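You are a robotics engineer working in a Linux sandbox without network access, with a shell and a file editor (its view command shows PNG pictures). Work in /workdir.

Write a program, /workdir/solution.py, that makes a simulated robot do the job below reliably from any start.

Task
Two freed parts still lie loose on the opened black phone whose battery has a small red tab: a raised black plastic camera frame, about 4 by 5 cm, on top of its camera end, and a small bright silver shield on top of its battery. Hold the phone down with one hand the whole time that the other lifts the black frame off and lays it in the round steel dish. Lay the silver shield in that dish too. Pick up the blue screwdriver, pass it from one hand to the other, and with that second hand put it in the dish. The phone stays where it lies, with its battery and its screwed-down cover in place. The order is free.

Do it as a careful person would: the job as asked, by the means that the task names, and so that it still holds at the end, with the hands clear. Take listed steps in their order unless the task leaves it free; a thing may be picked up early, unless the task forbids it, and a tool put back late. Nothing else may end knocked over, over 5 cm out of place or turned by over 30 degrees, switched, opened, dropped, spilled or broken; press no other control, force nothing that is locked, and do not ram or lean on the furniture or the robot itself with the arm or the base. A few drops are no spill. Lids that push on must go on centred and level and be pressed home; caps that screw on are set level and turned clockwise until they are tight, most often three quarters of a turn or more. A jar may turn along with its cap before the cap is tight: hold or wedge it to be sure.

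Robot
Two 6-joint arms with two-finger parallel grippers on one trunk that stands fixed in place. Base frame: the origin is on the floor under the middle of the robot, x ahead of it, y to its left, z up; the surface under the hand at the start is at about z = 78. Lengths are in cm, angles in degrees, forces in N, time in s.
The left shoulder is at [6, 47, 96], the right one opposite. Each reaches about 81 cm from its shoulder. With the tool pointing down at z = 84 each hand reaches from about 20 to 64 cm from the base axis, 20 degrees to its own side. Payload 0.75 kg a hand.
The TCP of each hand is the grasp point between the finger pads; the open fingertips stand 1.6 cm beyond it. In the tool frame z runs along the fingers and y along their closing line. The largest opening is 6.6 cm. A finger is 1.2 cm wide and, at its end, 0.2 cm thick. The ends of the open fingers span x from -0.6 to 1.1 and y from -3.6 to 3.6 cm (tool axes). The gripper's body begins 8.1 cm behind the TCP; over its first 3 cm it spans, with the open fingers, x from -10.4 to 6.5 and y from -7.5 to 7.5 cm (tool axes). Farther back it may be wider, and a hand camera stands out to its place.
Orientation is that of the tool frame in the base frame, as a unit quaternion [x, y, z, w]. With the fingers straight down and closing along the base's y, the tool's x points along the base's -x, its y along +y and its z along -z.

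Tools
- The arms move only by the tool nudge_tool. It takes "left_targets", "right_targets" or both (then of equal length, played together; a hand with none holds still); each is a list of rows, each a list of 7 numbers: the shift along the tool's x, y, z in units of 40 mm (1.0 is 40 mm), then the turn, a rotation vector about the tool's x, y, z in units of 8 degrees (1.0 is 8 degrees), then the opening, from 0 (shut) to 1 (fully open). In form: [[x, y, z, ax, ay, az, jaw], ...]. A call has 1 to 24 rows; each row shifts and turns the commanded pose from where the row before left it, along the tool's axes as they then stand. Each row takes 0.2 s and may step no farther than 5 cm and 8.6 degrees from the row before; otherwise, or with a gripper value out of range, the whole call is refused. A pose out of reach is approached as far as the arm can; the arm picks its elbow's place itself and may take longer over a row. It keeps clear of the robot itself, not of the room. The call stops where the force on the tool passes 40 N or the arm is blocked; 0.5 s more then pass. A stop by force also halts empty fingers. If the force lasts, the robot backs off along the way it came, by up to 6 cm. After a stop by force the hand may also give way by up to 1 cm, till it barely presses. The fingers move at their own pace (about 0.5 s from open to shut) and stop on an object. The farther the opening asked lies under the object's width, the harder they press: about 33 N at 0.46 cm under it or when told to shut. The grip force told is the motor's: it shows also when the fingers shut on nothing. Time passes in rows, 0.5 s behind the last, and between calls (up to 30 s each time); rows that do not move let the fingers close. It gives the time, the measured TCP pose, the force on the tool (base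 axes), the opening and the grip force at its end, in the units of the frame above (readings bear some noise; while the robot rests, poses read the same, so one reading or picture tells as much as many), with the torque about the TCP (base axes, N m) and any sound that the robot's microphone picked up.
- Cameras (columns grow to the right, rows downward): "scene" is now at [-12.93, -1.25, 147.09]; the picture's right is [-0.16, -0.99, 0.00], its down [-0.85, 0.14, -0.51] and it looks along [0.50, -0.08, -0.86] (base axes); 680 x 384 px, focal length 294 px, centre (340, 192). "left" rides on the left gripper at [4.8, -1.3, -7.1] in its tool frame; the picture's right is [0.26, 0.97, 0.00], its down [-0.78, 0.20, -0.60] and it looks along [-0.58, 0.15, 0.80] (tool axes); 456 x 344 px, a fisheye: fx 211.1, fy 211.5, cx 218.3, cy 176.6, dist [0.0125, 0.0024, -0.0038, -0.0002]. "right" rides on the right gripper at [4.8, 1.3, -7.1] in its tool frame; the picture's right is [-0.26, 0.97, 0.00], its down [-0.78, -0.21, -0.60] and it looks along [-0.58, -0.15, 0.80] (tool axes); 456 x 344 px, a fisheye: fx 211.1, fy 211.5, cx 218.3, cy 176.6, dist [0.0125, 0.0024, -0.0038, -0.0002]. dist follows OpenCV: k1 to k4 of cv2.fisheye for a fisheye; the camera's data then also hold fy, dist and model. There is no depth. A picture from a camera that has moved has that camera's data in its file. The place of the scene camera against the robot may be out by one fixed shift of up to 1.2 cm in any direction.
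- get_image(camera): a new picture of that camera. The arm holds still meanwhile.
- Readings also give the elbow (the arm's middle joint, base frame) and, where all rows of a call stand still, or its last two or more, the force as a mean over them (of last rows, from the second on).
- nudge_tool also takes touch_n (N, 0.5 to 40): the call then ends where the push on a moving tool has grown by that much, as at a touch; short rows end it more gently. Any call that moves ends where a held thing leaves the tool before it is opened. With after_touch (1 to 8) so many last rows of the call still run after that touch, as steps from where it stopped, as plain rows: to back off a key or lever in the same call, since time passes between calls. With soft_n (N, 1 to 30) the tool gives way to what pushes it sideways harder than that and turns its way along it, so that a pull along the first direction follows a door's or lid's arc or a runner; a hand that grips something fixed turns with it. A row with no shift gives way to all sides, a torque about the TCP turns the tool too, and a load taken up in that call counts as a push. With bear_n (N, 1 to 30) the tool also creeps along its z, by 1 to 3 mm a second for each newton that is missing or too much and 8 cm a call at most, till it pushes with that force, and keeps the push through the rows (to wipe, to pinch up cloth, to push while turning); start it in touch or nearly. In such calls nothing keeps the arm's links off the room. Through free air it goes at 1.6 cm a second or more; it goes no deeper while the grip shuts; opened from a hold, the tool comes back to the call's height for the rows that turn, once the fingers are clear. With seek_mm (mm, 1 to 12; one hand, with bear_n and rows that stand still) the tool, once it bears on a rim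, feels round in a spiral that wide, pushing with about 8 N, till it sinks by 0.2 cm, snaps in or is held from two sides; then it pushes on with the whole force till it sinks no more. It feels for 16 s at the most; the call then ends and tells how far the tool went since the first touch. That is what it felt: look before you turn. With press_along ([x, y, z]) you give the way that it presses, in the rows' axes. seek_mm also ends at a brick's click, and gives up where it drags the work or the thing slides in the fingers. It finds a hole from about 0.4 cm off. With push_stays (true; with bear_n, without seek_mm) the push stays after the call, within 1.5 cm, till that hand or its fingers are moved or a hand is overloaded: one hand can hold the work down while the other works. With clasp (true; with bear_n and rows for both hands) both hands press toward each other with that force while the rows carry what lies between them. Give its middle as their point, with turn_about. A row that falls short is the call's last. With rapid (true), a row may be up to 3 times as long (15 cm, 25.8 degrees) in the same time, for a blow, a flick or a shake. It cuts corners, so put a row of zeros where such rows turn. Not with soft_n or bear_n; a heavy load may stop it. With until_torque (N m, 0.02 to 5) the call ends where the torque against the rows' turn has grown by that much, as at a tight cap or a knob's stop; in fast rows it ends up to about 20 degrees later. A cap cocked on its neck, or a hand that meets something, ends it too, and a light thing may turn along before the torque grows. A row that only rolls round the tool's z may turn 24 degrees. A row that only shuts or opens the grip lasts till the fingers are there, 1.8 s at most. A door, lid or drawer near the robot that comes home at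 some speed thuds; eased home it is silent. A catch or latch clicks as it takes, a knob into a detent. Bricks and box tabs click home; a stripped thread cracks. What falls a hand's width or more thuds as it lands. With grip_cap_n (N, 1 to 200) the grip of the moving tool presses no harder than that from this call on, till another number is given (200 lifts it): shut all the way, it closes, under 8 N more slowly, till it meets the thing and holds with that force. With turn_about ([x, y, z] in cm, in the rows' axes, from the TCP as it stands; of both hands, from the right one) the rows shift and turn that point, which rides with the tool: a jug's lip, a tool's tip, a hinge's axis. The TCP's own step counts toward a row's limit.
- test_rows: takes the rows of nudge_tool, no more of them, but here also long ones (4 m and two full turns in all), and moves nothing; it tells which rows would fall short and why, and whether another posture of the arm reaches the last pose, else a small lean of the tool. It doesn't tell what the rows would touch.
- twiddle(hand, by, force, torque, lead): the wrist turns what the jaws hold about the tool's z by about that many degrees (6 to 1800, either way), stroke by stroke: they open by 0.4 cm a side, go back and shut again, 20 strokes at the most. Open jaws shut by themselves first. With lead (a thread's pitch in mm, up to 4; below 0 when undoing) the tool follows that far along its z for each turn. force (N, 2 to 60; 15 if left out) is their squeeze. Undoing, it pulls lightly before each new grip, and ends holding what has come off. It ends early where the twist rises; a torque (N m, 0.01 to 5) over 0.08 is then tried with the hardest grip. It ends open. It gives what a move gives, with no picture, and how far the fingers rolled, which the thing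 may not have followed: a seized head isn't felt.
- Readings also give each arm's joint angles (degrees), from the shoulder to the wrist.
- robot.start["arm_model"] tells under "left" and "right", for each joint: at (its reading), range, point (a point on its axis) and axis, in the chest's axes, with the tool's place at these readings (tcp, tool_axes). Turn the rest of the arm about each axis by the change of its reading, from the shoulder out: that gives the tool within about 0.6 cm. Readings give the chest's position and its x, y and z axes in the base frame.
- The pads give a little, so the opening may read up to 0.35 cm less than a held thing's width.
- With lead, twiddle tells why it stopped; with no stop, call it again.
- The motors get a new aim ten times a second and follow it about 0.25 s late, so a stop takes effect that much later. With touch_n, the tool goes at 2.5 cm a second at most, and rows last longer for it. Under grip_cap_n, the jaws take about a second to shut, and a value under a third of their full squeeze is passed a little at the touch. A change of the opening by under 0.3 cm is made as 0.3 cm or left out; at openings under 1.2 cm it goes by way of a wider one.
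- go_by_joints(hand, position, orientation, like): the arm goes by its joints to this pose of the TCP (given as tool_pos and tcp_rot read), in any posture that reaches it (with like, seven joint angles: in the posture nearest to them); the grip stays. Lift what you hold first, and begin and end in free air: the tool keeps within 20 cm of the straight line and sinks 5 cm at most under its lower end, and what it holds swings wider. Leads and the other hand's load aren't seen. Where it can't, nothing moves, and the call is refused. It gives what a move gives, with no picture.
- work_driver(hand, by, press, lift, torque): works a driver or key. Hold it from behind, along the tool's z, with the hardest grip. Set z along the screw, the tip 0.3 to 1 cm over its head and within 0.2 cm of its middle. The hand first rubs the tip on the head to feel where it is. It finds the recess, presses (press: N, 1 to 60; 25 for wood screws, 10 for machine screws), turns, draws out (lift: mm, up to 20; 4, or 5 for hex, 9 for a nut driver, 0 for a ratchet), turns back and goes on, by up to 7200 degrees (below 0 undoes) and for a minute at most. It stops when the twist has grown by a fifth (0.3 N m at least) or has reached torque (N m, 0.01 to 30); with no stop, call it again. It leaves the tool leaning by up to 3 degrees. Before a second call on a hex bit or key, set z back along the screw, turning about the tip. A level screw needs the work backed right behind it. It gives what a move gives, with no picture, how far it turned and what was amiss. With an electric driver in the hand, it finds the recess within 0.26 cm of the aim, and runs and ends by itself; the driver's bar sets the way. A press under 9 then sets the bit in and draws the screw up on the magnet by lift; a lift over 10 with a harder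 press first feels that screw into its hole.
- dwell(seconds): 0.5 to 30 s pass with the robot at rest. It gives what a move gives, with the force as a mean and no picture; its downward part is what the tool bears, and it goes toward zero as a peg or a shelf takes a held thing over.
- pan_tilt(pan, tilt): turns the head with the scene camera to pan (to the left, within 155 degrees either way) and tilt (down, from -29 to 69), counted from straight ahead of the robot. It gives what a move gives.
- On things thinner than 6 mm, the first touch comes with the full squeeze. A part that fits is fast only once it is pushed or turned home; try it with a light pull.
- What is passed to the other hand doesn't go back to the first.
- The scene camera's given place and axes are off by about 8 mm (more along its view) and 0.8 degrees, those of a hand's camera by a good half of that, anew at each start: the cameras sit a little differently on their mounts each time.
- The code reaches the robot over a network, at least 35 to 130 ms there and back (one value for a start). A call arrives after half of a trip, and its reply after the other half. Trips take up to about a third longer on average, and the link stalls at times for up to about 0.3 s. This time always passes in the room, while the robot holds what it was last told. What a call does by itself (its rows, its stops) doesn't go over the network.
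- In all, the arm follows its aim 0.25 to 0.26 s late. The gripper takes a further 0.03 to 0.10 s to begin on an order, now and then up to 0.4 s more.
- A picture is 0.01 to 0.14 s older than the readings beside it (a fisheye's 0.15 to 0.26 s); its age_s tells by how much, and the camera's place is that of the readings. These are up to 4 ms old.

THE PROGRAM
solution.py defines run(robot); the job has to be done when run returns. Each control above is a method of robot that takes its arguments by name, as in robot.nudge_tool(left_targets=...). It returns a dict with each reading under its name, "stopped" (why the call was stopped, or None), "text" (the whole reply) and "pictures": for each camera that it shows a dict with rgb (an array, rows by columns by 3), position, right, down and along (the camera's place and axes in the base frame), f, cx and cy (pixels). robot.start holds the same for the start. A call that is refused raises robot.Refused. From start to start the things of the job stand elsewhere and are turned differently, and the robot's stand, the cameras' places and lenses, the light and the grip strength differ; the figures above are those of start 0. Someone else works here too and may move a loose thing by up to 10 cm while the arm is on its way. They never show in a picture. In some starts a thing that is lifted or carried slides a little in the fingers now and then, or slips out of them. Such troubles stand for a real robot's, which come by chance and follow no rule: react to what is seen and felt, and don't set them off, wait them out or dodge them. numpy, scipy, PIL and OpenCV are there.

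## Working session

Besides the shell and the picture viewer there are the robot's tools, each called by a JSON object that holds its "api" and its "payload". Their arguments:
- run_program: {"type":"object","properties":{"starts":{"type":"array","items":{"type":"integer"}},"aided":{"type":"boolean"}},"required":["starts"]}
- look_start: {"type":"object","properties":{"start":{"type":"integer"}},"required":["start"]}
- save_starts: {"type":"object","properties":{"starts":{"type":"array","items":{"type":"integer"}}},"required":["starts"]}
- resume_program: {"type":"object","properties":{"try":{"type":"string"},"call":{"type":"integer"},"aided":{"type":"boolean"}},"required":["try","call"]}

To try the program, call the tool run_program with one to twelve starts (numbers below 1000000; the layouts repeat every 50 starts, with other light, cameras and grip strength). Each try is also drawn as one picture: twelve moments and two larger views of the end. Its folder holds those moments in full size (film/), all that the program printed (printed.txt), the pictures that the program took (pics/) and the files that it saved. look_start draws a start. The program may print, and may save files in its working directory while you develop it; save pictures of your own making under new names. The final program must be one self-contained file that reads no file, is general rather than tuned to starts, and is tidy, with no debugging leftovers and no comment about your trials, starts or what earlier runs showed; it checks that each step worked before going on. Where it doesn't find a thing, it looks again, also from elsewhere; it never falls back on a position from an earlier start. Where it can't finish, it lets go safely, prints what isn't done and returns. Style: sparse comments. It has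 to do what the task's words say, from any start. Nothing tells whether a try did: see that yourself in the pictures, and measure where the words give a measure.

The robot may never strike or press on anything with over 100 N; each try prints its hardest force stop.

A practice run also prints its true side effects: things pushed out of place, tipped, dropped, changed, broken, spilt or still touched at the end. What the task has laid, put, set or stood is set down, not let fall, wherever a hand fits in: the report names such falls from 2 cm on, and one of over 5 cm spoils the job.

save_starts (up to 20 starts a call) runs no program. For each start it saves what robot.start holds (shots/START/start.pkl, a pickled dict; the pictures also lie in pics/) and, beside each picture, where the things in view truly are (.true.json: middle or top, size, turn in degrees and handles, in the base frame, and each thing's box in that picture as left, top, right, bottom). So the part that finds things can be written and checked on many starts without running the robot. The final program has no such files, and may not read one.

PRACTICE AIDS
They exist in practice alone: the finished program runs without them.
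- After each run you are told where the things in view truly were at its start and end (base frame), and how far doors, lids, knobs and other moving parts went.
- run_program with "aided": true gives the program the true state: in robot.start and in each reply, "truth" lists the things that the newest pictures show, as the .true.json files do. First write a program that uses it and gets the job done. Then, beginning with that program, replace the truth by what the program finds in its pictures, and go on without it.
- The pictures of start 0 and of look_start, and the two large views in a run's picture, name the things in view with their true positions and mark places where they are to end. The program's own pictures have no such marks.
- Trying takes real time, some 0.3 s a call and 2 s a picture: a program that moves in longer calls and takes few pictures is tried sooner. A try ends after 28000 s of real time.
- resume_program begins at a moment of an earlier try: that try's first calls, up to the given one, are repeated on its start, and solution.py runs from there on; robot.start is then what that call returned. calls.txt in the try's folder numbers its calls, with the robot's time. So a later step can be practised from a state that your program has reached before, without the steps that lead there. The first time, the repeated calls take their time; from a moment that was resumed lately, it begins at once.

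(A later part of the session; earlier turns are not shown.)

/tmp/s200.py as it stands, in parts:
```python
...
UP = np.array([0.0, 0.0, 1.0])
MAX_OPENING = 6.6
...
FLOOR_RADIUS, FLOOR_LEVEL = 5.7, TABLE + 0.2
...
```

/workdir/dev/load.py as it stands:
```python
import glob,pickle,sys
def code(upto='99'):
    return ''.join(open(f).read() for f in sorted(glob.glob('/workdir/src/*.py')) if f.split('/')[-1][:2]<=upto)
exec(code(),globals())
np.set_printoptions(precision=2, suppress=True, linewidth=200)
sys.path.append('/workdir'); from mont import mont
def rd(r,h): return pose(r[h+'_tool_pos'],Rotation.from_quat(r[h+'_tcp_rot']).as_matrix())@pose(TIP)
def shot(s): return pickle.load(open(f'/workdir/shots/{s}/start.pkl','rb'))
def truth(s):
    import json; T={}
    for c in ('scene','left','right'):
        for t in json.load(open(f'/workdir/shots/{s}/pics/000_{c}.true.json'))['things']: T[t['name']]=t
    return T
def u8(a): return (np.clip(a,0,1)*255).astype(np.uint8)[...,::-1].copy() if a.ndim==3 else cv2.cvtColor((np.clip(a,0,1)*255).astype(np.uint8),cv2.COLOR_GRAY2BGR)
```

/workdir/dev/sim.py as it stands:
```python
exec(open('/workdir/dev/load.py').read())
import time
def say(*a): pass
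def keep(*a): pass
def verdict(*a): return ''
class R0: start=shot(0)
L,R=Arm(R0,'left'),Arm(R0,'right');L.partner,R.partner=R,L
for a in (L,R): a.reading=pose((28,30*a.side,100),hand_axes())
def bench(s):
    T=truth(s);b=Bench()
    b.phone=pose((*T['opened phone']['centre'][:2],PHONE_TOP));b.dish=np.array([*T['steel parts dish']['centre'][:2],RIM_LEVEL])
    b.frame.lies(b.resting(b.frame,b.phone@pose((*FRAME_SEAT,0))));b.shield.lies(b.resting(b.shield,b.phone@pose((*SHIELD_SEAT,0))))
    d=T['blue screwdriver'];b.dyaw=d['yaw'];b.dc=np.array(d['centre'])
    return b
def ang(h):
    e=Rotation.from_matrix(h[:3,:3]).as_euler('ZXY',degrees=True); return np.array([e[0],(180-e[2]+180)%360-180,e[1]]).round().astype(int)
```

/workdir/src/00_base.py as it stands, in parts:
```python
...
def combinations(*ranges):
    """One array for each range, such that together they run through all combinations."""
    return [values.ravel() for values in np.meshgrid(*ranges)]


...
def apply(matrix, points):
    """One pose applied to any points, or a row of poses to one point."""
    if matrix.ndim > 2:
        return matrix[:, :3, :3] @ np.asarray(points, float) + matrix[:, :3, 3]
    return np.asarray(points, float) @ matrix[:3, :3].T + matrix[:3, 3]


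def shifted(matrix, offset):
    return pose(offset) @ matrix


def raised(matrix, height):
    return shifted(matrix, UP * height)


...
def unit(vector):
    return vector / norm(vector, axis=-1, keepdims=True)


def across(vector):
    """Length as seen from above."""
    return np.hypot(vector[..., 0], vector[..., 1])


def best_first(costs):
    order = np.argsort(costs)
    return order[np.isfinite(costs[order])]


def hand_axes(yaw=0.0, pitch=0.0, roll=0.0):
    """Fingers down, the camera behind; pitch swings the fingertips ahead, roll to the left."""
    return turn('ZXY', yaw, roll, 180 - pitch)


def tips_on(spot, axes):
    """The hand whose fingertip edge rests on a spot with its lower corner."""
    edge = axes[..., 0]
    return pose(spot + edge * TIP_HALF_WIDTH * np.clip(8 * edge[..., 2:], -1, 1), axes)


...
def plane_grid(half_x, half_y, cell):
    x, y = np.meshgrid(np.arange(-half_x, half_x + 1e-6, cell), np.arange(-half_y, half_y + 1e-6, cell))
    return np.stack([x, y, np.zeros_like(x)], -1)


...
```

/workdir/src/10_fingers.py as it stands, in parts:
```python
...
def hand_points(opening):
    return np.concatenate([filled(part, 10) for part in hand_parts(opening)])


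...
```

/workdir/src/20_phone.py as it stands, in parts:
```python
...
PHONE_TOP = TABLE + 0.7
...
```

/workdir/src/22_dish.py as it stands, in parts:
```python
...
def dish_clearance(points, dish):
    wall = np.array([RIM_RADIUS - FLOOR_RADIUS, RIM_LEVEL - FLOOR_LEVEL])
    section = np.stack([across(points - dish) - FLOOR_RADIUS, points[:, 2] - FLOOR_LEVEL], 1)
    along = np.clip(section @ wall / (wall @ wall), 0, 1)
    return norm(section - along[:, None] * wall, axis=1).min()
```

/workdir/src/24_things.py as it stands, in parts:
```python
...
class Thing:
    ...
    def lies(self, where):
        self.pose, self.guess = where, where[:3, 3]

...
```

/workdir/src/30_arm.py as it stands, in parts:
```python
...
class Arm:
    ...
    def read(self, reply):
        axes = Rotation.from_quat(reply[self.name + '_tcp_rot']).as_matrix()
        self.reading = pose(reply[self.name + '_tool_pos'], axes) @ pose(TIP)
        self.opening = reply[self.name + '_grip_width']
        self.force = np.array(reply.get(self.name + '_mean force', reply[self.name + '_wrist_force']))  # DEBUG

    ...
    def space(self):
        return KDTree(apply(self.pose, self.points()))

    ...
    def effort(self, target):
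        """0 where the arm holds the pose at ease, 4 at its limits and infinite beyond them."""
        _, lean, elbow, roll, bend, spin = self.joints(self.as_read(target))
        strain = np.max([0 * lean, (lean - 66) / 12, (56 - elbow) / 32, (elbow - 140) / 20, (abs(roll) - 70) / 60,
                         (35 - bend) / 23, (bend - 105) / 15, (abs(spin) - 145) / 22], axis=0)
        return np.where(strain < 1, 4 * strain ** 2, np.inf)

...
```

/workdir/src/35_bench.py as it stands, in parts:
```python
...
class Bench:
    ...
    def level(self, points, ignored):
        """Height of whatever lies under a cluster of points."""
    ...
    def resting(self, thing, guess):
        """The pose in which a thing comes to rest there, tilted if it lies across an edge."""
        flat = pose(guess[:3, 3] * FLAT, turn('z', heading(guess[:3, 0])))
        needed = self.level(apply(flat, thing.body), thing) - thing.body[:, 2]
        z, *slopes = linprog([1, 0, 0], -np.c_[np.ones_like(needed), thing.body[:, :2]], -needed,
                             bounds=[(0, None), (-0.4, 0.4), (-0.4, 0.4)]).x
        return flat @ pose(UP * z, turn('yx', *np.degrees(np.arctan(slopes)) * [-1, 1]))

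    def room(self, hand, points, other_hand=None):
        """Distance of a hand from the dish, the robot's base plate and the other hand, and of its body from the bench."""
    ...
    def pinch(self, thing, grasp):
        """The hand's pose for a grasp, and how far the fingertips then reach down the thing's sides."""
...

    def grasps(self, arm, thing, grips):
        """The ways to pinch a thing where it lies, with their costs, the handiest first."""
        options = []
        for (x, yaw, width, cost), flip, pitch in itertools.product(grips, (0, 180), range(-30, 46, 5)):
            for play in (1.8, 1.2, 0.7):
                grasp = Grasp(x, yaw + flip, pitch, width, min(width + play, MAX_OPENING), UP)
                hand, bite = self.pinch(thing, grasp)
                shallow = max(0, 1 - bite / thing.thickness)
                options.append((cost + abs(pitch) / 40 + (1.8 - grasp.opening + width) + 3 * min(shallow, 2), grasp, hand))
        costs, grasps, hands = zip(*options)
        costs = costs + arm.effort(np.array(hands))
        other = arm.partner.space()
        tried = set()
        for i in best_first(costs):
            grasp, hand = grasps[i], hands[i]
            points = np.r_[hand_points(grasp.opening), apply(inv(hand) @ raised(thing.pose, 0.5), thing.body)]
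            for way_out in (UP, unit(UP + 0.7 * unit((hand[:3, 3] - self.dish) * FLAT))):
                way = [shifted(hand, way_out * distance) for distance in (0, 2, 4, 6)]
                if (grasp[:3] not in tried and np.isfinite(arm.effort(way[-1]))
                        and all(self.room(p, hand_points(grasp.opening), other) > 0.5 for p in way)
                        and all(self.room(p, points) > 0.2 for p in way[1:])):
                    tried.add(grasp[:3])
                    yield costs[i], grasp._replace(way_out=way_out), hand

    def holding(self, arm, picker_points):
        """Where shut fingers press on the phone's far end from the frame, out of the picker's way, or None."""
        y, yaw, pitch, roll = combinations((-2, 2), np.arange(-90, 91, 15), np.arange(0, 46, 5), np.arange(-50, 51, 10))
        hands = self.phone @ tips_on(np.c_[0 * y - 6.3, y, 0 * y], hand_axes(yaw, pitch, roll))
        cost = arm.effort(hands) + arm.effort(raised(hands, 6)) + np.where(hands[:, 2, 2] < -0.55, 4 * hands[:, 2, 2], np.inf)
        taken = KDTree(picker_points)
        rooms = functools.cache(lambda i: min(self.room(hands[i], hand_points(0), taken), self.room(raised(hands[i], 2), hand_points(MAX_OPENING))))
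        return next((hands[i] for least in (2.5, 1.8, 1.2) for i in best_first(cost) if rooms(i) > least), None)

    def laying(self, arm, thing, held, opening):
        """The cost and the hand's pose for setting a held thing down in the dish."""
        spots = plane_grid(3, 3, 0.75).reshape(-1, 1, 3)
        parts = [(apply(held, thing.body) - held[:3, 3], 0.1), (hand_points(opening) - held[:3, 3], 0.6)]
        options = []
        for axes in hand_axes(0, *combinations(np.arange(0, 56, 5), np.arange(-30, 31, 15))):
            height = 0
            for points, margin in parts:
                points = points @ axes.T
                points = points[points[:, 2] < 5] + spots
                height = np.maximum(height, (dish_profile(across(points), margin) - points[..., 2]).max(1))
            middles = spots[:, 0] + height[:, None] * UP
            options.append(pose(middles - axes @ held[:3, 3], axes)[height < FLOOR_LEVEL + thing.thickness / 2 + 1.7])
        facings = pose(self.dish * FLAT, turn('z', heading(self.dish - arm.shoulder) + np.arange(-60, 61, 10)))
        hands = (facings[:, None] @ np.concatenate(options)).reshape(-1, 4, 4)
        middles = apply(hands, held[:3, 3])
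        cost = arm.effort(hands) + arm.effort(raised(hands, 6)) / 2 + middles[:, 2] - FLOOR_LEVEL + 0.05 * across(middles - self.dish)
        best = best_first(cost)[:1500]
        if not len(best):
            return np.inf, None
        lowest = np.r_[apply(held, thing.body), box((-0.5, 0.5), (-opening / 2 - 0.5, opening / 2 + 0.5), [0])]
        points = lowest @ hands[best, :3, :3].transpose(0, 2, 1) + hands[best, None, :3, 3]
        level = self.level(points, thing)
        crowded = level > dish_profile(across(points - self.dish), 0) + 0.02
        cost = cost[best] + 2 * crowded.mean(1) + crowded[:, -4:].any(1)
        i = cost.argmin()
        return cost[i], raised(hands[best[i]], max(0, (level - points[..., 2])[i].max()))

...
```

```bash
cd /workdir && cat > dev/h3.py <<'E'
exec(open('/workdir/dev/sim.py').read())
for s,arm in ((2,R),(35,R),(14,R),(4,L),(0,L),(20,L),(1,L)):
    b=bench(s);H=arm.partner
    for gx,gy,p in ((0,0,0),(0,0,10),(0,0,20),(0,0,30),(1,0,10),(1,0,20),(0,-90*arm.side,20),(0,-90*arm.side,40)):
        g=Grasp(gx,gy,p,4,5.8,UP);h,_=b.pinch(b.frame,g)
        if not np.isfinite(arm.effort(h)): continue
        pts=np.concatenate([apply(raised(h,z),hand_points(g.opening)) for z in (0,3,6)]);T=KDTree(pts)
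        y, yaw, pitch, roll = combinations((-2.5, 2.5), np.arange(-180, 180, 15), np.arange(-30, 51, 10), np.arange(-50, 51, 10))
        hands = b.phone @ tips_on(np.c_[0 * y - 6.3, y, 0 * y], hand_axes(yaw, pitch, roll))
        e=H.effort(hands);res=[]
        for i in np.flatnonzero((e<2.5)&(hands[:,2,2]<-.55)):
            if b.room(hands[i],hand_points(0)[::3])>1.2:
                res.append((T.query(apply(hands[i],hand_points(0)[::3]),distance_upper_bound=7)[0].min(),y[i],yaw[i],pitch[i],roll[i],e[i]))
        res.sort(reverse=True)
        print(s,arm.name,(gx,gy,p),'e%.1f'%arm.effort(h),' | '.join('%.1f y%.0f %d %d %d e%.1f'%r for r in res[:4]),flush=True)
E
timeout 570 python3 dev/h3.py
```

```text
2 right (0, 0, 0) e2.6 4.8 y2 15 20 -30 e2.1 | 3.7 y2 -150 -20 20 e0.0 | 3.6 y2 30 20 -20 e0.0 | 3.5 y-2 -30 20 20 e0.0
2 right (0, 0, 10) e0.8 3.6 y2 15 20 -30 e2.1 | 2.6 y2 -150 -20 20 e0.0 | 2.3 y2 30 20 -20 e0.0 | 2.3 y-2 -30 20 20 e0.0
2 right (0, 0, 20) e0.1 2.0 y2 15 20 -30 e2.1 | 1.5 y2 -165 -20 20 e0.2 | 1.0 y2 15 -10 -40 e0.9 | 0.9 y2 -180 -20 20 e1.4
2 right (0, 0, 30) e0.0 0.7 y2 15 20 -30 e2.1 | 0.6 y2 0 0 -40 e1.0 | 0.4 y2 15 -10 -40 e0.9 | 0.4 y2 -15 10 -40 e0.9
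2 right (1, 0, 10) e1.1 4.4 y2 15 20 -30 e2.1 | 3.3 y2 -150 -20 20 e0.0 | 3.3 y2 30 20 -20 e0.0 | 3.3 y-2 -30 20 20 e0.0
2 right (1, 0, 20) e0.2 2.9 y2 15 20 -30 e2.1 | 1.8 y2 -150 -20 20 e0.0 | 1.8 y2 -165 -20 20 e0.2 | 1.6 y2 -60 30 10 e2.0
2 right (0, 90, 20) e0.0 4.7 y2 -105 40 20 e1.7 | 4.6 y2 150 -20 40 e0.6 | 4.5 y2 135 -30 30 e1.5 | 4.4 y2 30 -20 -40 e0.7
2 right (0, 90, 40) e0.0 6.9 y2 -15 10 -40 e0.9 | 6.9 y2 -105 40 20 e1.7 | 6.6 y2 15 20 -30 e2.1 | 6.4 y2 30 -20 -40 e0.7
35 right (0, 0, 20) e1.2 4.6 y2 -60 40 30 e0.8 | 4.5 y2 -45 40 30 e0.1 | 4.5 y-2 45 40 -30 e0.7 | 4.3 y-2 -30 40 30 e0.0
35 right (0, 0, 30) e0.2 2.8 y2 30 40 -30 e2.3 | 2.8 y2 -60 40 30 e0.8 | 2.8 y-2 45 40 -30 e0.7 | 2.7 y2 -45 40 30 e0.1
35 right (1, 0, 20) e1.8 5.5 y2 -45 40 30 e0.1 | 5.4 y2 -60 40 30 e0.8 | 5.3 y-2 -30 40 30 e0.0 | 5.3 y2 30 40 -30 e2.3
35 right (0, 90, 20) e0.7 inf y2 0 40 -20 e0.1 | inf y2 -45 40 30 e0.1 | inf y2 -60 40 30 e0.8 | 6.8 y2 -60 30 30 e0.0
35 right (0, 90, 40) e0.0 inf y2 165 -20 40 e2.2 | inf y2 120 -30 -30 e0.0 | inf y2 105 -20 -40 e0.0 | inf y2 105 -30 -30 e1.7
14 right (0, 0, 20) e3.1 1.6 y-2 -15 20 30 e0.1 | 1.5 y2 -165 -20 20 e0.8 | 1.4 y-2 -90 -30 20 e1.7 | 1.2 y2 -150 20 40 e1.4
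14 right (0, 0, 30) e1.2 0.9 y2 0 10 -40 e2.5 | 0.6 y2 0 0 -40 e0.6 | 0.6 y-2 -15 20 30 e0.1 | 0.4 y-2 -30 10 30 e0.1
14 right (0, 90, 20) e1.0 4.8 y2 60 -30 -30 e1.9 | 4.8 y2 -150 20 40 e1.4 | 4.6 y2 -165 10 40 e1.0 | 4.6 y2 150 -20 40 e0.8
14 right (0, 90, 40) e0.0 inf y2 0 10 -40 e2.5 | inf y2 -90 40 10 e2.1 | 6.9 y2 -15 10 -40 e0.5 | 6.9 y2 60 -30 -30 e1.9
4 left (0, 0, 0) e0.3 4.3 y-2 -15 20 30 e1.1 | 3.5 y-2 -30 20 20 e0.0 | 3.5 y-2 60 30 -10 e0.8 | 3.5 y-2 150 -10 -30 e0.7
4 left (0, 0, 10) e0.0 3.0 y-2 -15 20 30 e1.1 | 2.4 y-2 75 30 -10 e2.3 | 2.3 y-2 -30 20 20 e0.0 | 2.3 y-2 165 -10 -30 e2.4
4 left (0, 0, 20) e0.0 1.6 y-2 -15 20 30 e1.1 | 0.9 y-2 60 30 -10 e0.8 | 0.8 y-2 165 -10 -30 e2.4 | 0.7 y-2 -45 30 10 e0.6
4 left (0, 0, 30) e0.0 0.6 y-2 -15 20 30 e1.1 | 0.4 y-2 -30 10 30 e0.8 | 0.4 y-2 45 40 0 e2.4 | 0.3 y-2 150 -10 -30 e0.7
4 left (1, 0, 10) e0.0 3.8 y-2 -15 20 30 e1.1 | 3.3 y-2 -30 20 20 e0.0 | 3.2 y-2 150 -10 -30 e0.7 | 3.1 y-2 60 30 -10 e0.8
4 left (1, 0, 20) e0.0 2.0 y-2 -15 20 30 e1.1 | 1.7 y-2 165 -10 -30 e2.4 | 1.6 y-2 60 30 -10 e0.8 | 1.5 y-2 75 30 -10 e2.3
4 left (0, -90, 20) e0.0 3.9 y-2 -165 -10 -40 e1.9 | 3.9 y-2 -15 20 30 e1.1 | 3.8 y-2 -150 -20 -40 e0.9 | 3.7 y-2 -30 -20 40 e1.2
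4 left (0, -90, 40) e0.0 6.2 y-2 15 10 40 e1.1 | 5.7 y-2 -15 20 30 e1.1 | 5.5 y-2 -30 -20 40 e1.2 | 5.5 y-2 0 0 40 e1.1
0 left (0, 0, 0) e0.0 4.3 y-2 -15 20 30 e0.3 | 3.5 y-2 -30 20 20 e0.0 | 3.5 y-2 60 30 -10 e0.1 | 3.5 y-2 150 -10 -30 e0.1
0 left (0, 0, 10) e0.0 3.0 y-2 -15 20 30 e0.3 | 2.4 y-2 75 30 -10 e0.8 | 2.3 y-2 -30 20 20 e0.0 | 2.3 y-2 165 -10 -30 e0.9
0 left (0, 0, 20) e0.0 1.6 y-2 -15 20 30 e0.3 | 1.3 y-2 90 30 -20 e2.2 | 0.9 y-2 60 30 -10 e0.1 | 0.8 y-2 165 -10 -30 e0.9
0 left (0, 0, 30) e0.0 0.6 y-2 -15 20 30 e0.3 | 0.4 y-2 -30 10 30 e0.1 | 0.4 y-2 45 40 0 e1.3 | 0.3 y-2 90 30 -20 e2.2
0 left (1, 0, 10) e0.0 3.8 y-2 -15 20 30 e0.3 | 3.3 y-2 -30 20 20 e0.0 | 3.2 y-2 150 -10 -30 e0.1 | 3.1 y-2 60 30 -10 e0.1
0 left (1, 0, 20) e0.0 2.0 y-2 -15 20 30 e0.3 | 1.7 y-2 165 -10 -30 e0.9 | 1.6 y-2 60 30 -10 e0.1 | 1.5 y-2 75 30 -10 e0.8
0 left (0, -90, 20) e0.0 4.3 y-2 120 40 -30 e1.3 | 4.3 y-2 90 30 -20 e2.2 | 3.9 y-2 -15 20 30 e0.3 | 3.8 y-2 150 20 -40 e2.0
0 left (0, -90, 40) e0.0 6.4 y-2 120 40 -30 e1.3 | 6.2 y-2 15 10 40 e1.0 | 6.0 y-2 90 30 -20 e2.2 | 6.0 y-2 0 20 30 e1.9
20 left (0, 0, 0) e0.0 4.3 y-2 -15 20 30 e0.0 | 3.5 y-2 60 30 -10 e0.1 | 3.5 y-2 150 -10 -30 e0.0 | 3.4 y-2 150 0 -40 e2.4
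20 left (0, 0, 10) e0.0 3.0 y-2 -15 20 30 e0.0 | 2.4 y-2 75 30 -10 e0.0 | 2.3 y-2 165 -10 -30 e0.0 | 2.2 y-2 150 -10 -30 e0.0
20 left (0, 0, 20) e0.0 1.6 y-2 -15 20 30 e0.0 | 1.3 y-2 90 30 -20 e0.6 | 0.9 y-2 60 30 -10 e0.1 | 0.8 y-2 165 -10 -30 e0.0
20 left (0, 0, 30) e0.0 0.6 y-2 -15 20 30 e0.0 | 0.5 y-2 150 0 -40 e2.4 | 0.4 y-2 -30 10 30 e0.0 | 0.4 y-2 45 40 0 e0.3
20 left (1, 0, 10) e0.0 3.8 y-2 -15 20 30 e0.0 | 3.2 y-2 150 -10 -30 e0.0 | 3.2 y-2 150 0 -40 e2.4 | 3.1 y-2 60 30 -10 e0.1
20 left (1, 0, 20) e0.0 2.0 y-2 -15 20 30 e0.0 | 1.7 y-2 165 -10 -30 e0.0 | 1.6 y-2 60 30 -10 e0.1 | 1.5 y-2 75 30 -10 e0.0
20 left (0, -90, 20) e0.0 4.5 y-2 150 0 -40 e2.4 | 4.3 y-2 120 40 -30 e1.5 | 4.3 y-2 90 30 -20 e0.6 | 4.1 y-2 105 40 -20 e2.5
20 left (0, -90, 40) e0.0 6.9 y-2 150 0 -40 e2.4 | 6.4 y-2 120 40 -30 e1.5 | 6.4 y-2 90 40 -10 e2.3 | 6.4 y-2 15 30 30 e2.3
1 left (0, 0, 0) e2.9 inf y2 30 40 -30 e1.1 | inf y-2 45 40 -30 e0.0 | inf y-2 30 40 -30 e0.0 | inf y-2 -15 40 30 e0.6
1 left (0, 0, 10) e0.7 6.0 y2 30 40 -30 e1.1 | 6.0 y-2 45 40 -30 e0.0 | 6.0 y-2 -30 40 30 e0.6 | 5.8 y-2 30 40 -30 e0.0
1 left (0, 0, 20) e0.0 4.5 y-2 45 40 -30 e0.0 | 4.3 y-2 -30 40 30 e0.6 | 4.3 y2 30 40 -30 e1.1 | 4.2 y-2 -15 40 30 e0.6
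1 left (0, 0, 30) e0.0 2.8 y-2 60 40 -30 e0.2 | 2.8 y2 30 40 -30 e1.1 | 2.8 y-2 45 40 -30 e0.0 | 2.6 y-2 75 40 -30 e2.4
1 left (1, 0, 10) e1.1 7.0 y2 30 40 -30 e1.1 | 6.9 y-2 -30 40 30 e0.6 | 6.9 y-2 45 40 -30 e0.0 | 6.8 y-2 30 40 -30 e0.0
1 left (1, 0, 20) e0.1 5.3 y-2 -30 40 30 e0.6 | 5.3 y2 30 40 -30 e1.1 | 5.3 y-2 45 40 -30 e0.0 | 5.1 y-2 -15 40 30 e0.6
1 left (0, -90, 20) e0.0 inf y-2 75 40 -30 e2.4 | inf y-2 60 40 -30 e0.2 | inf y-2 45 40 -30 e0.0 | inf y-2 0 40 30 e1.3
1 left (0, -90, 40) e0.0 inf y-2 135 -10 -40 e0.4 | inf y-2 135 -20 -40 e0.0 | inf y-2 90 20 -40 e0.3 | inf y-2 75 40 -30 e2.4
```

```bash
cd /workdir && cat > dev/ed.py <<'E'
import os; os.chdir('/workdir')
def sub(f,a,b):
    f='src/'+[x for x in os.listdir('src') if x.startswith(f)][0]
    s=open(f).read(); assert s.count(a)==1,(f,a,s.count(a)); open(f,'w').write(s.replace(a,b))
def cut(f,a,b,new):
    f='src/'+[x for x in os.listdir('src') if x.startswith(f)][0]
    s=open(f).read(); assert s.count(a)==1,(f,a,s.count(a)); i=s.index(a); j=s.index(b,i+1) if b else len(s); open(f,'w').write(s[:i]+new+s[j:])
E
python3 - <<'E'
exec(open('/workdir/dev/ed.py').read())
sub('30','4 * strain ** 2, np.inf)','4 * strain ** 2 + (spin / 250) ** 2, np.inf)')
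cut('35','    def grasps(','    def laying(','''    def grasps(self, arm, thing, grips):
        """The ways to pinch a thing where it lies, with their costs, the handiest first."""
        options = []
        for (x, yaw, width, cost), flip, pitch in itertools.product(grips, (0, 180), range(-30, 46, 5)):
            for play in (1.8, 1.2, 0.7):
                grasp = Grasp(x, yaw + flip, pitch, width, min(width + play, MAX_OPENING), UP)
                hand, bite = self.pinch(thing, grasp)
                shallow = np.clip(1 - bite / thing.thickness, 0, 2)
                options.append((cost + abs(pitch) / 40 + (1.8 - grasp.opening + width) + 3 * shallow, grasp, hand))
        costs, grasps, hands = zip(*options)
        costs = costs + arm.effort(np.array(hands))
        other = arm.partner.space()
        given = set()
        for i in best_first(costs):
            grasp, hand = grasps[i], hands[i]
            lifted = apply(inv(hand) @ thing.pose, thing.body)
            for way_out in (UP, unit(UP + 0.7 * unit((hand[:3, 3] - self.dish) * FLAT))):
                way = [shifted(hand, way_out * distance) for distance in (0, 2, 4, 6)]
                if grasp[:3] in given or np.isinf(arm.effort(way[-1])):
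                    break
                room = min(self.room(step, hand_points(grasp.opening), other) for step in way)
                if room > 0.4 and all(dish_clearance(apply(step, lifted), self.dish) > 0.2 for step in way[1:]):
                    given.add(grasp[:3])
                    yield costs[i] + max(0, 1.8 - room), grasp._replace(way_out=way_out), hand

    def holding(self, arm):
        """The cost and pose for pressing shut fingers on the phone's lower end, out of the other hand's way."""
        y, yaw, pitch, roll = combinations((-2.3, 2.3), np.arange(-90, 91, 15), np.arange(0, 46, 5), np.arange(-40, 41, 10))
        hands = self.phone @ tips_on(np.c_[0 * y - 6.3, y, 0 * y], hand_axes(yaw, pitch, roll))
        costs = arm.effort(hands) + arm.effort(raised(hands, 6)) + np.where(hands[:, 2, 2] < -0.6, 1 + hands[:, 2, 2], np.inf)
        points = hand_points(0)[::3]
        usable = [i for i in best_first(costs) if self.room(hands[i], points) > 1.3
                  and self.level(hands[i, :3, 3] + plane_grid(0.8, 0.8, 0.8), None).max() < PHONE_TOP + 0.05]
        best = (np.inf, None)
        for cost, grasp, hand in itertools.islice(self.grasps(arm.partner, self.frame, self.frame.grips), 30):
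            if cost > best[0]:
                break
            taken = KDTree(np.concatenate([apply(raised(hand, z), hand_points(grasp.opening)[::2]) for z in (0, 3, 6)]))
            for i in usable:
                if cost + costs[i] < best[0]:
                    apart = min(taken.query(apply(hands[i], points), distance_upper_bound=4)[0].min(), 4)
                    total = cost + costs[i] + (4 - apart) ** 2 / 2
                    if apart > 2 and total < best[0]:
                        best = (total, hands[i])
        return best

    def picking(self, arm, thing, grips, onward):
        """The cost and grasp that are best together with onward(held, width), the cost of what follows."""
        options = [(cost + onward(inv(hand) @ thing.pose, grasp.width), grasp)
                   for cost, grasp, hand in itertools.islice(self.grasps(arm, thing, grips), 10)]
        return min(options, key=lambda option: option[0], default=(np.inf, None))

''')
sub('35','height < FLOOR_LEVEL + thing.thickness / 2 + 1.7]','height < FLOOR_LEVEL + thing.thickness / 2 + 2.5]')
sub('35','''        cost = arm.effort(hands) + arm.effort(raised(hands, 6)) / 2 + middles[:, 2] - FLOOR_LEVEL + 0.05 * across(middles - self.dish)
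''','''        fall = middles[:, 2] - FLOOR_LEVEL - thing.thickness / 2
        cost = arm.effort(hands) + arm.effort(raised(hands, 6)) / 2 + fall + 5 * np.maximum(fall - 1.5, 0) + 0.05 * across(middles - self.dish)
''')
E
cat > dev/h2.py <<'E'
exec(open('/workdir/dev/sim.py').read())
for s in map(int,sys.argv[1:]):
  for arm in (L,R):
    b=bench(s);out=f'{s:2d} ph {b.phone[0,3]:.0f},{b.phone[1,3]:2.0f} dish {b.dish[0]:.0f},{b.dish[1]:3.0f} '+arm.name[0]+' %.0f %.0f'%(across(b.frame.guess-arm.shoulder),across(b.dish-arm.shoulder))
    if across(b.dish-arm.shoulder)>77: continue
    H=arm.partner;park=H.reading
    t=time.process_time();c,hold=b.holding(H)
    if hold is None: print(out,'no hold');continue
    out+=f' hold {c:.1f} {ang(hold)} y{hold[1,3]-b.phone[1,3]:.0f} e{H.effort(hold):.1f} t{time.process_time()-t:.1f}'
    H.reading=hold;H.opening=0
    for th in (b.frame,b.shield):
        t=time.process_time()
        tot,g=b.picking(arm,th,th.grips,lambda held,w:b.laying(arm,th,held,w+.7)[0])
        if not np.isfinite(tot): out+=' none';break
        h,_=b.pinch(th,g);held=inv(h)@th.pose;lc,lh=b.laying(arm,th,held,g.width+.7)
        out+=f' | {tot:.1f} x{g.x} y{g.yaw} p{g.pitch} r{b.room(h,hand_points(g.opening),H.space()):.1f} lay{lc:.1f} {ang(lh)} e{arm.effort(lh):.1f} f{(lh@held)[2,3]-FLOOR_LEVEL-th.thickness/2:.1f}'
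        th.lies(b.resting(th,lh@held));H.reading=park
    H.reading=park
    print(out,flush=True)
E
(timeout 550 python3 dev/h2.py 0 1 2 3 4 7 8 10 11 14 > /tmp/a.txt &  timeout 550 python3 dev/h2.py 15 16 20 21 22 27 28 30 33 35 36 39 > /tmp/b.txt; wait); cat /tmp/a.txt /tmp/b.txt
```

```text
 0 ph 36,10 dish 54,  1 l 51 66 hold 0.4 [ 60  30 -10] y-2 e0.1 t0.4 | 1.6 x0 y0 p0 r2.9 lay1.6 [-44  30   0] e0.1 f1.3 | 2.3 x0 y0 p0 r5.3 lay2.3 [-94  25  30] e0.6 f1.1
 0 ph 36,10 dish 54,  1 r 66 68 hold 4.8 [-15   0 -30] y2 e0.0 t0.3 | 6.6 x0 y90 p40 r0.5 lay2.0 [55 40  0] e0.4 f1.4 | 4.1 x0 y90 p35 r3.7 lay2.2 [55 30  0] e0.4 f1.4
 1 ph 41, 5 dish 62,  6 l 58 69 hold 1.0 [ 60  25 -40] y-2 e0.0 t1.2 | 2.7 x0 y0 p15 r4.1 lay2.1 [-26  40   0] e0.3 f1.5 | 3.4 x0 y0 p5 r5.2 lay3.2 [-36  40 -15] e0.5 f1.2
 2 ph 36, 0 dish 57, -5 l 59 73 no hold
 2 ph 36, 0 dish 57, -5 r 58 66 hold 2.6 [-30  20  20] y-3 e0.1 t14.2 | 2.7 x1 y0 p15 r2.5 lay1.0 [39 30  0] e0.1 f0.7 | 1.7 x0 y0 p10 r5.0 lay1.4 [ 9 25 30] e0.2 f0.9
 3 ph 36,10 dish 60,  6 l 51 68 hold 0.4 [ 60  30 -10] y-2 e0.1 t0.3 | 1.9 x0 y0 p5 r2.5 lay1.8 [-37  35   0] e0.2 f1.3 | 3.1 x0 y0 p0 r5.3 lay3.1 [-37  40   0] e0.6 f1.6
 3 ph 36,10 dish 60,  6 r 66 76 hold 3.3 [-15   0 -30] y2 e0.0 t0.5 none
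 4 ph 36, 5 dish 56, -2 l 55 70 hold 1.0 [-30  20  20] y-3 e0.3 t4.3 | 2.8 x1 y0 p10 r2.7 lay2.1 [-44  40   0] e0.4 f1.3 | 3.7 x0 y0 p0 r5.3 lay3.6 [-34  40 -15] e1.3 f1.4
 4 ph 36, 5 dish 56, -2 r 62 68 hold 2.9 [-75  10  20] y2 e0.0 t15.6 | 4.7 x0 y90 p30 r2.6 lay2.0 [52 40  0] e0.4 f1.4 | 3.1 x0 y0 p30 r4.0 lay2.0 [42 30  0] e0.1 f1.4
 7 ph 36,10 dish 54, -0 l 51 68 hold 0.4 [ 60  30 -10] y-2 e0.1 t0.4 | 1.8 x0 y0 p5 r2.5 lay1.6 [-44  35   0] e0.1 f1.3 | 2.9 x0 y0 p0 r5.3 lay2.9 [-44  40   0] e0.5 f1.6
 7 ph 36,10 dish 54, -0 r 66 67 hold 3.7 [-15   0 -30] y2 e0.0 t0.7 | 5.3 x0 y90 p40 r1.5 lay1.8 [44 35  0] e0.3 f1.3 | 5.0 x0 y90 p35 r3.7 lay3.1 [24 30  0] e0.4 f1.4
 8 ph 36,10 dish 57,  9 l 51 64 hold 0.4 [ 60  30 -10] y-2 e0.1 t0.2 | 1.2 x0 y0 p5 r2.5 lay1.1 [-37  25   0] e0.0 f0.9 | 1.4 x0 y0 p5 r5.2 lay1.3 [  3  20 -30] e0.1 f0.9
 8 ph 36,10 dish 57,  9 r 66 76 hold 3.3 [-15   0 -30] y2 e0.0 t0.6 none
10 ph 36, 0 dish 59, -6 l 59 75 no hold
10 ph 36, 0 dish 59, -6 r 58 67 hold 2.6 [-30  20  20] y-3 e0.1 t13.6 | 2.9 x1 y0 p15 r2.5 lay1.2 [48 35  0] e0.1 f0.9 | 1.7 x0 y0 p20 r4.6 lay1.1 [ 38  35 -15] e0.2 f0.7
11 ph 36, 0 dish 58, -7 l 59 75 no hold
11 ph 36, 0 dish 58, -7 r 58 65 hold 2.6 [-30  20  20] y-3 e0.1 t16.1 | 2.5 x1 y0 p15 r2.5 lay0.8 [38 30  0] e0.0 f0.7 | 1.6 x0 y0 p10 r5.0 lay1.3 [ 98  20 -30] e0.2 f0.9
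14 ph 36, 5 dish 56, -6 l 55 73 hold 1.0 [-30  20  20] y-3 e0.3 t2.2 | 4.8 x1 y0 p10 r2.7 lay4.0 [-47  45   0] e1.5 f1.5 | 7.4 x0.7 y0 p0 r5.3 lay7.0 [-47  40   0] e1.5 f1.6
14 ph 36, 5 dish 56, -6 r 62 65 hold 2.9 [-75  10  20] y2 e0.0 t17.7 | 3.6 x0 y90 p30 r3.2 lay0.9 [39 30  0] e0.1 f0.7 | 2.6 x0 y0 p30 r4.0 lay1.5 [39 20  0] e0.2 f0.7
15 ph 36, 5 dish 57, -4 l 55 72 hold 1.0 [-30  20  20] y-3 e0.3 t3.3 | 3.7 x1 y0 p10 r2.7 lay3.0 [-45  40   0] e0.7 f1.5 | 4.7 x0 y0 p5 r5.2 lay4.5 [-45  45   0] e1.6 f1.8
15 ph 36, 5 dish 57, -4 r 62 67 hold 2.9 [-75  10  20] y2 e0.0 t13.7 | 4.2 x0 y90 p30 r3.2 lay1.5 [40 35  0] e0.1 f1.3 | 3.1 x0 y0 p30 r4.0 lay2.0 [40 25  0] e0.2 f1.0
16 ph 36, 5 dish 60,  2 l 55 70 hold 1.0 [-30  20  20] y-3 e0.3 t4.1 | 2.8 x1 y0 p10 r2.7 lay2.1 [-40  40   0] e0.4 f1.3 | 3.8 x0 y0 p0 r5.3 lay3.7 [-30  40 -15] e1.4 f1.4
16 ph 36, 5 dish 60,  2 r 62 72 hold 2.9 [-75  10  20] y2 e0.0 t15.1 | 9.5 x0 y90 p30 r3.2 lay6.7 [42 45  0] e1.6 f2.0 | 7.0 x0 y0 p30 r4.0 lay6.0 [42 40  0] e1.5 f1.4
20 ph 36,15 dish 59, 10 l 48 65 hold 0.7 [ 90  25 -20] y-2 e0.0 t0.3 | 2.0 x1 y0 p0 r1.6 lay1.4 [-35  30   0] e0.0 f1.3 | 1.7 x0 y0 p0 r5.3 lay1.6 [ 15  20 -30] e0.3 f1.0
21 ph 36, 5 dish 55, -7 l 55 73 hold 1.0 [-30  20  20] y-3 e0.3 t4.2 | 4.9 x1 y0 p10 r2.7 lay4.2 [-47  45   0] e1.6 f1.5 | 7.6 x0.7 y0 p0 r5.3 lay7.1 [-47  40   0] e1.6 f1.6
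21 ph 36, 5 dish 55, -7 r 62 64 hold 2.9 [-75  10  20] y2 e0.0 t16.9 | 3.4 x0 y90 p30 r3.2 lay0.7 [39 30  0] e0.0 f0.7 | 2.2 x0 y0 p30 r4.0 lay1.2 [39 20  0] e0.0 f0.7
22 ph 36,10 dish 58,  1 l 51 70 hold 0.4 [ 60  30 -10] y-2 e0.1 t0.4 | 2.7 x0 y0 p5 r2.5 lay2.5 [-41  35   0] e0.6 f1.3 | 3.6 x0 y0 p5 r5.2 lay3.4 [-41  40 -15] e0.6 f1.2
22 ph 36,10 dish 58,  1 r 66 71 hold 3.3 [-15   0 -30] y2 e0.0 t0.3 | 7.7 x0 y90 p45 r2.0 lay4.5 [43 40  0] e1.4 f1.6 | 7.7 x0 y90 p30 r4.0 lay5.8 [33 40  0] e0.6 f1.7
27 ph 36, 5 dish 56, -3 l 55 71 hold 1.0 [-30  20  20] y-3 e0.3 t4.1 | 3.2 x1 y0 p10 r2.7 lay2.5 [-45  40   0] e0.4 f1.5 | 3.7 x0 y0 p5 r5.2 lay3.6 [-45  45   0] e1.0 f1.8
27 ph 36, 5 dish 56, -3 r 62 66 hold 2.9 [-75  10  20] y2 e0.0 t17.3 | 4.2 x0 y90 p30 r2.5 lay1.5 [41 35  0] e0.2 f1.0 | 2.7 x0 y0 p30 r4.0 lay1.6 [41 25  0] e0.3 f0.6
28 ph 36, 0 dish 58, -0 l 59 70 no hold
28 ph 36, 0 dish 58, -0 r 58 70 hold 2.6 [-30  20  20] y-3 e0.1 t14.0 | 3.5 x1 y0 p15 r2.5 lay1.8 [32 40  0] e0.3 f1.2 | 3.3 x0 y0 p10 r5.0 lay2.9 [ 62  40 -15] e1.0 f1.1
30 ph 41,10 dish 65,  8 l 55 71 hold 0.4 [ 90  15 -40] y-2 e0.0 t0.3 | 3.1 x1 y0 p10 r5.0 lay2.4 [-33  40   0] e0.6 f1.3 | 4.0 x0 y0 p10 r5.0 lay3.7 [-33  45   0] e0.9 f1.4
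33 ph 41, 5 dish 60,  3 l 58 70 hold 1.0 [ 60  25 -40] y-2 e0.0 t1.3 | 2.9 x0 y0 p15 r4.1 lay2.3 [-39  40   0] e0.4 f1.5 | 3.9 x0 y0 p15 r4.8 lay3.5 [-39  40  15] e0.8 f1.0
33 ph 41, 5 dish 60,  3 r 65 74 hold 3.3 [-75  10  20] y2 e0.0 t3.8 | 13.3 x0 y90 p40 r2.0 lay10.1 [43 50  0] e2.2 f2.4 | 11.0 x0 y0 p45 r2.0 lay9.5 [43 45  0] e1.9 f2.0
35 ph 41, 0 dish 60, -3 l 62 74 hold 2.3 [ 30  40 -30] y3 e0.1 t12.9 | 9.0 x1 y0 p30 r2.8 lay6.9 [-53  50   0] e1.6 f2.0 | 10.4 x0 y0 p20 r4.6 lay9.8 [-43  45   0] e1.5 f2.0
35 ph 41, 0 dish 60, -3 r 61 70 hold 1.8 [-30  40  30] y-3 e0.1 t7.2 | 3.5 x0 y0 p30 r1.8 lay2.5 [39 40  0] e0.7 f1.4 | 4.0 x0 y0 p20 r4.6 lay3.4 [ 39  40 -15] e0.7 f1.0
36 ph 36, 5 dish 61,  2 l 55 70 hold 1.0 [-30  20  20] y-3 e0.3 t3.9 | 2.9 x1 y0 p10 r2.7 lay2.2 [-39  40   0] e0.4 f1.3 | 3.9 x0 y0 p5 r5.2 lay3.8 [-29  45   0] e0.8 f1.6
36 ph 36, 5 dish 61,  2 r 62 74 hold 2.9 [-75  10  20] y2 e0.0 t15.8 | 11.8 x0 y90 p30 r3.2 lay9.1 [42 50  0] e1.7 f2.3 | 9.9 x0 y0 p30 r4.0 lay8.8 [42 45  0] e1.4 f2.0
39 ph 36, 5 dish 56, -4 l 55 71 hold 1.0 [-30  20  20] y-3 e0.3 t3.9 | 3.5 x1 y0 p10 r2.7 lay2.8 [-55  45   0] e0.7 f1.5 | 5.5 x0.7 y0 p0 r5.3 lay5.1 [-45  45  15] e1.0 f1.6
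39 ph 36, 5 dish 56, -4 r 62 66 hold 2.9 [-75  10  20] y2 e0.0 t15.9 | 4.2 x0 y90 p30 r2.9 lay1.5 [41 35  0] e0.2 f1.0 | 2.7 x0 y0 p30 r4.0 lay1.6 [41 25  0] e0.3 f0.6
```

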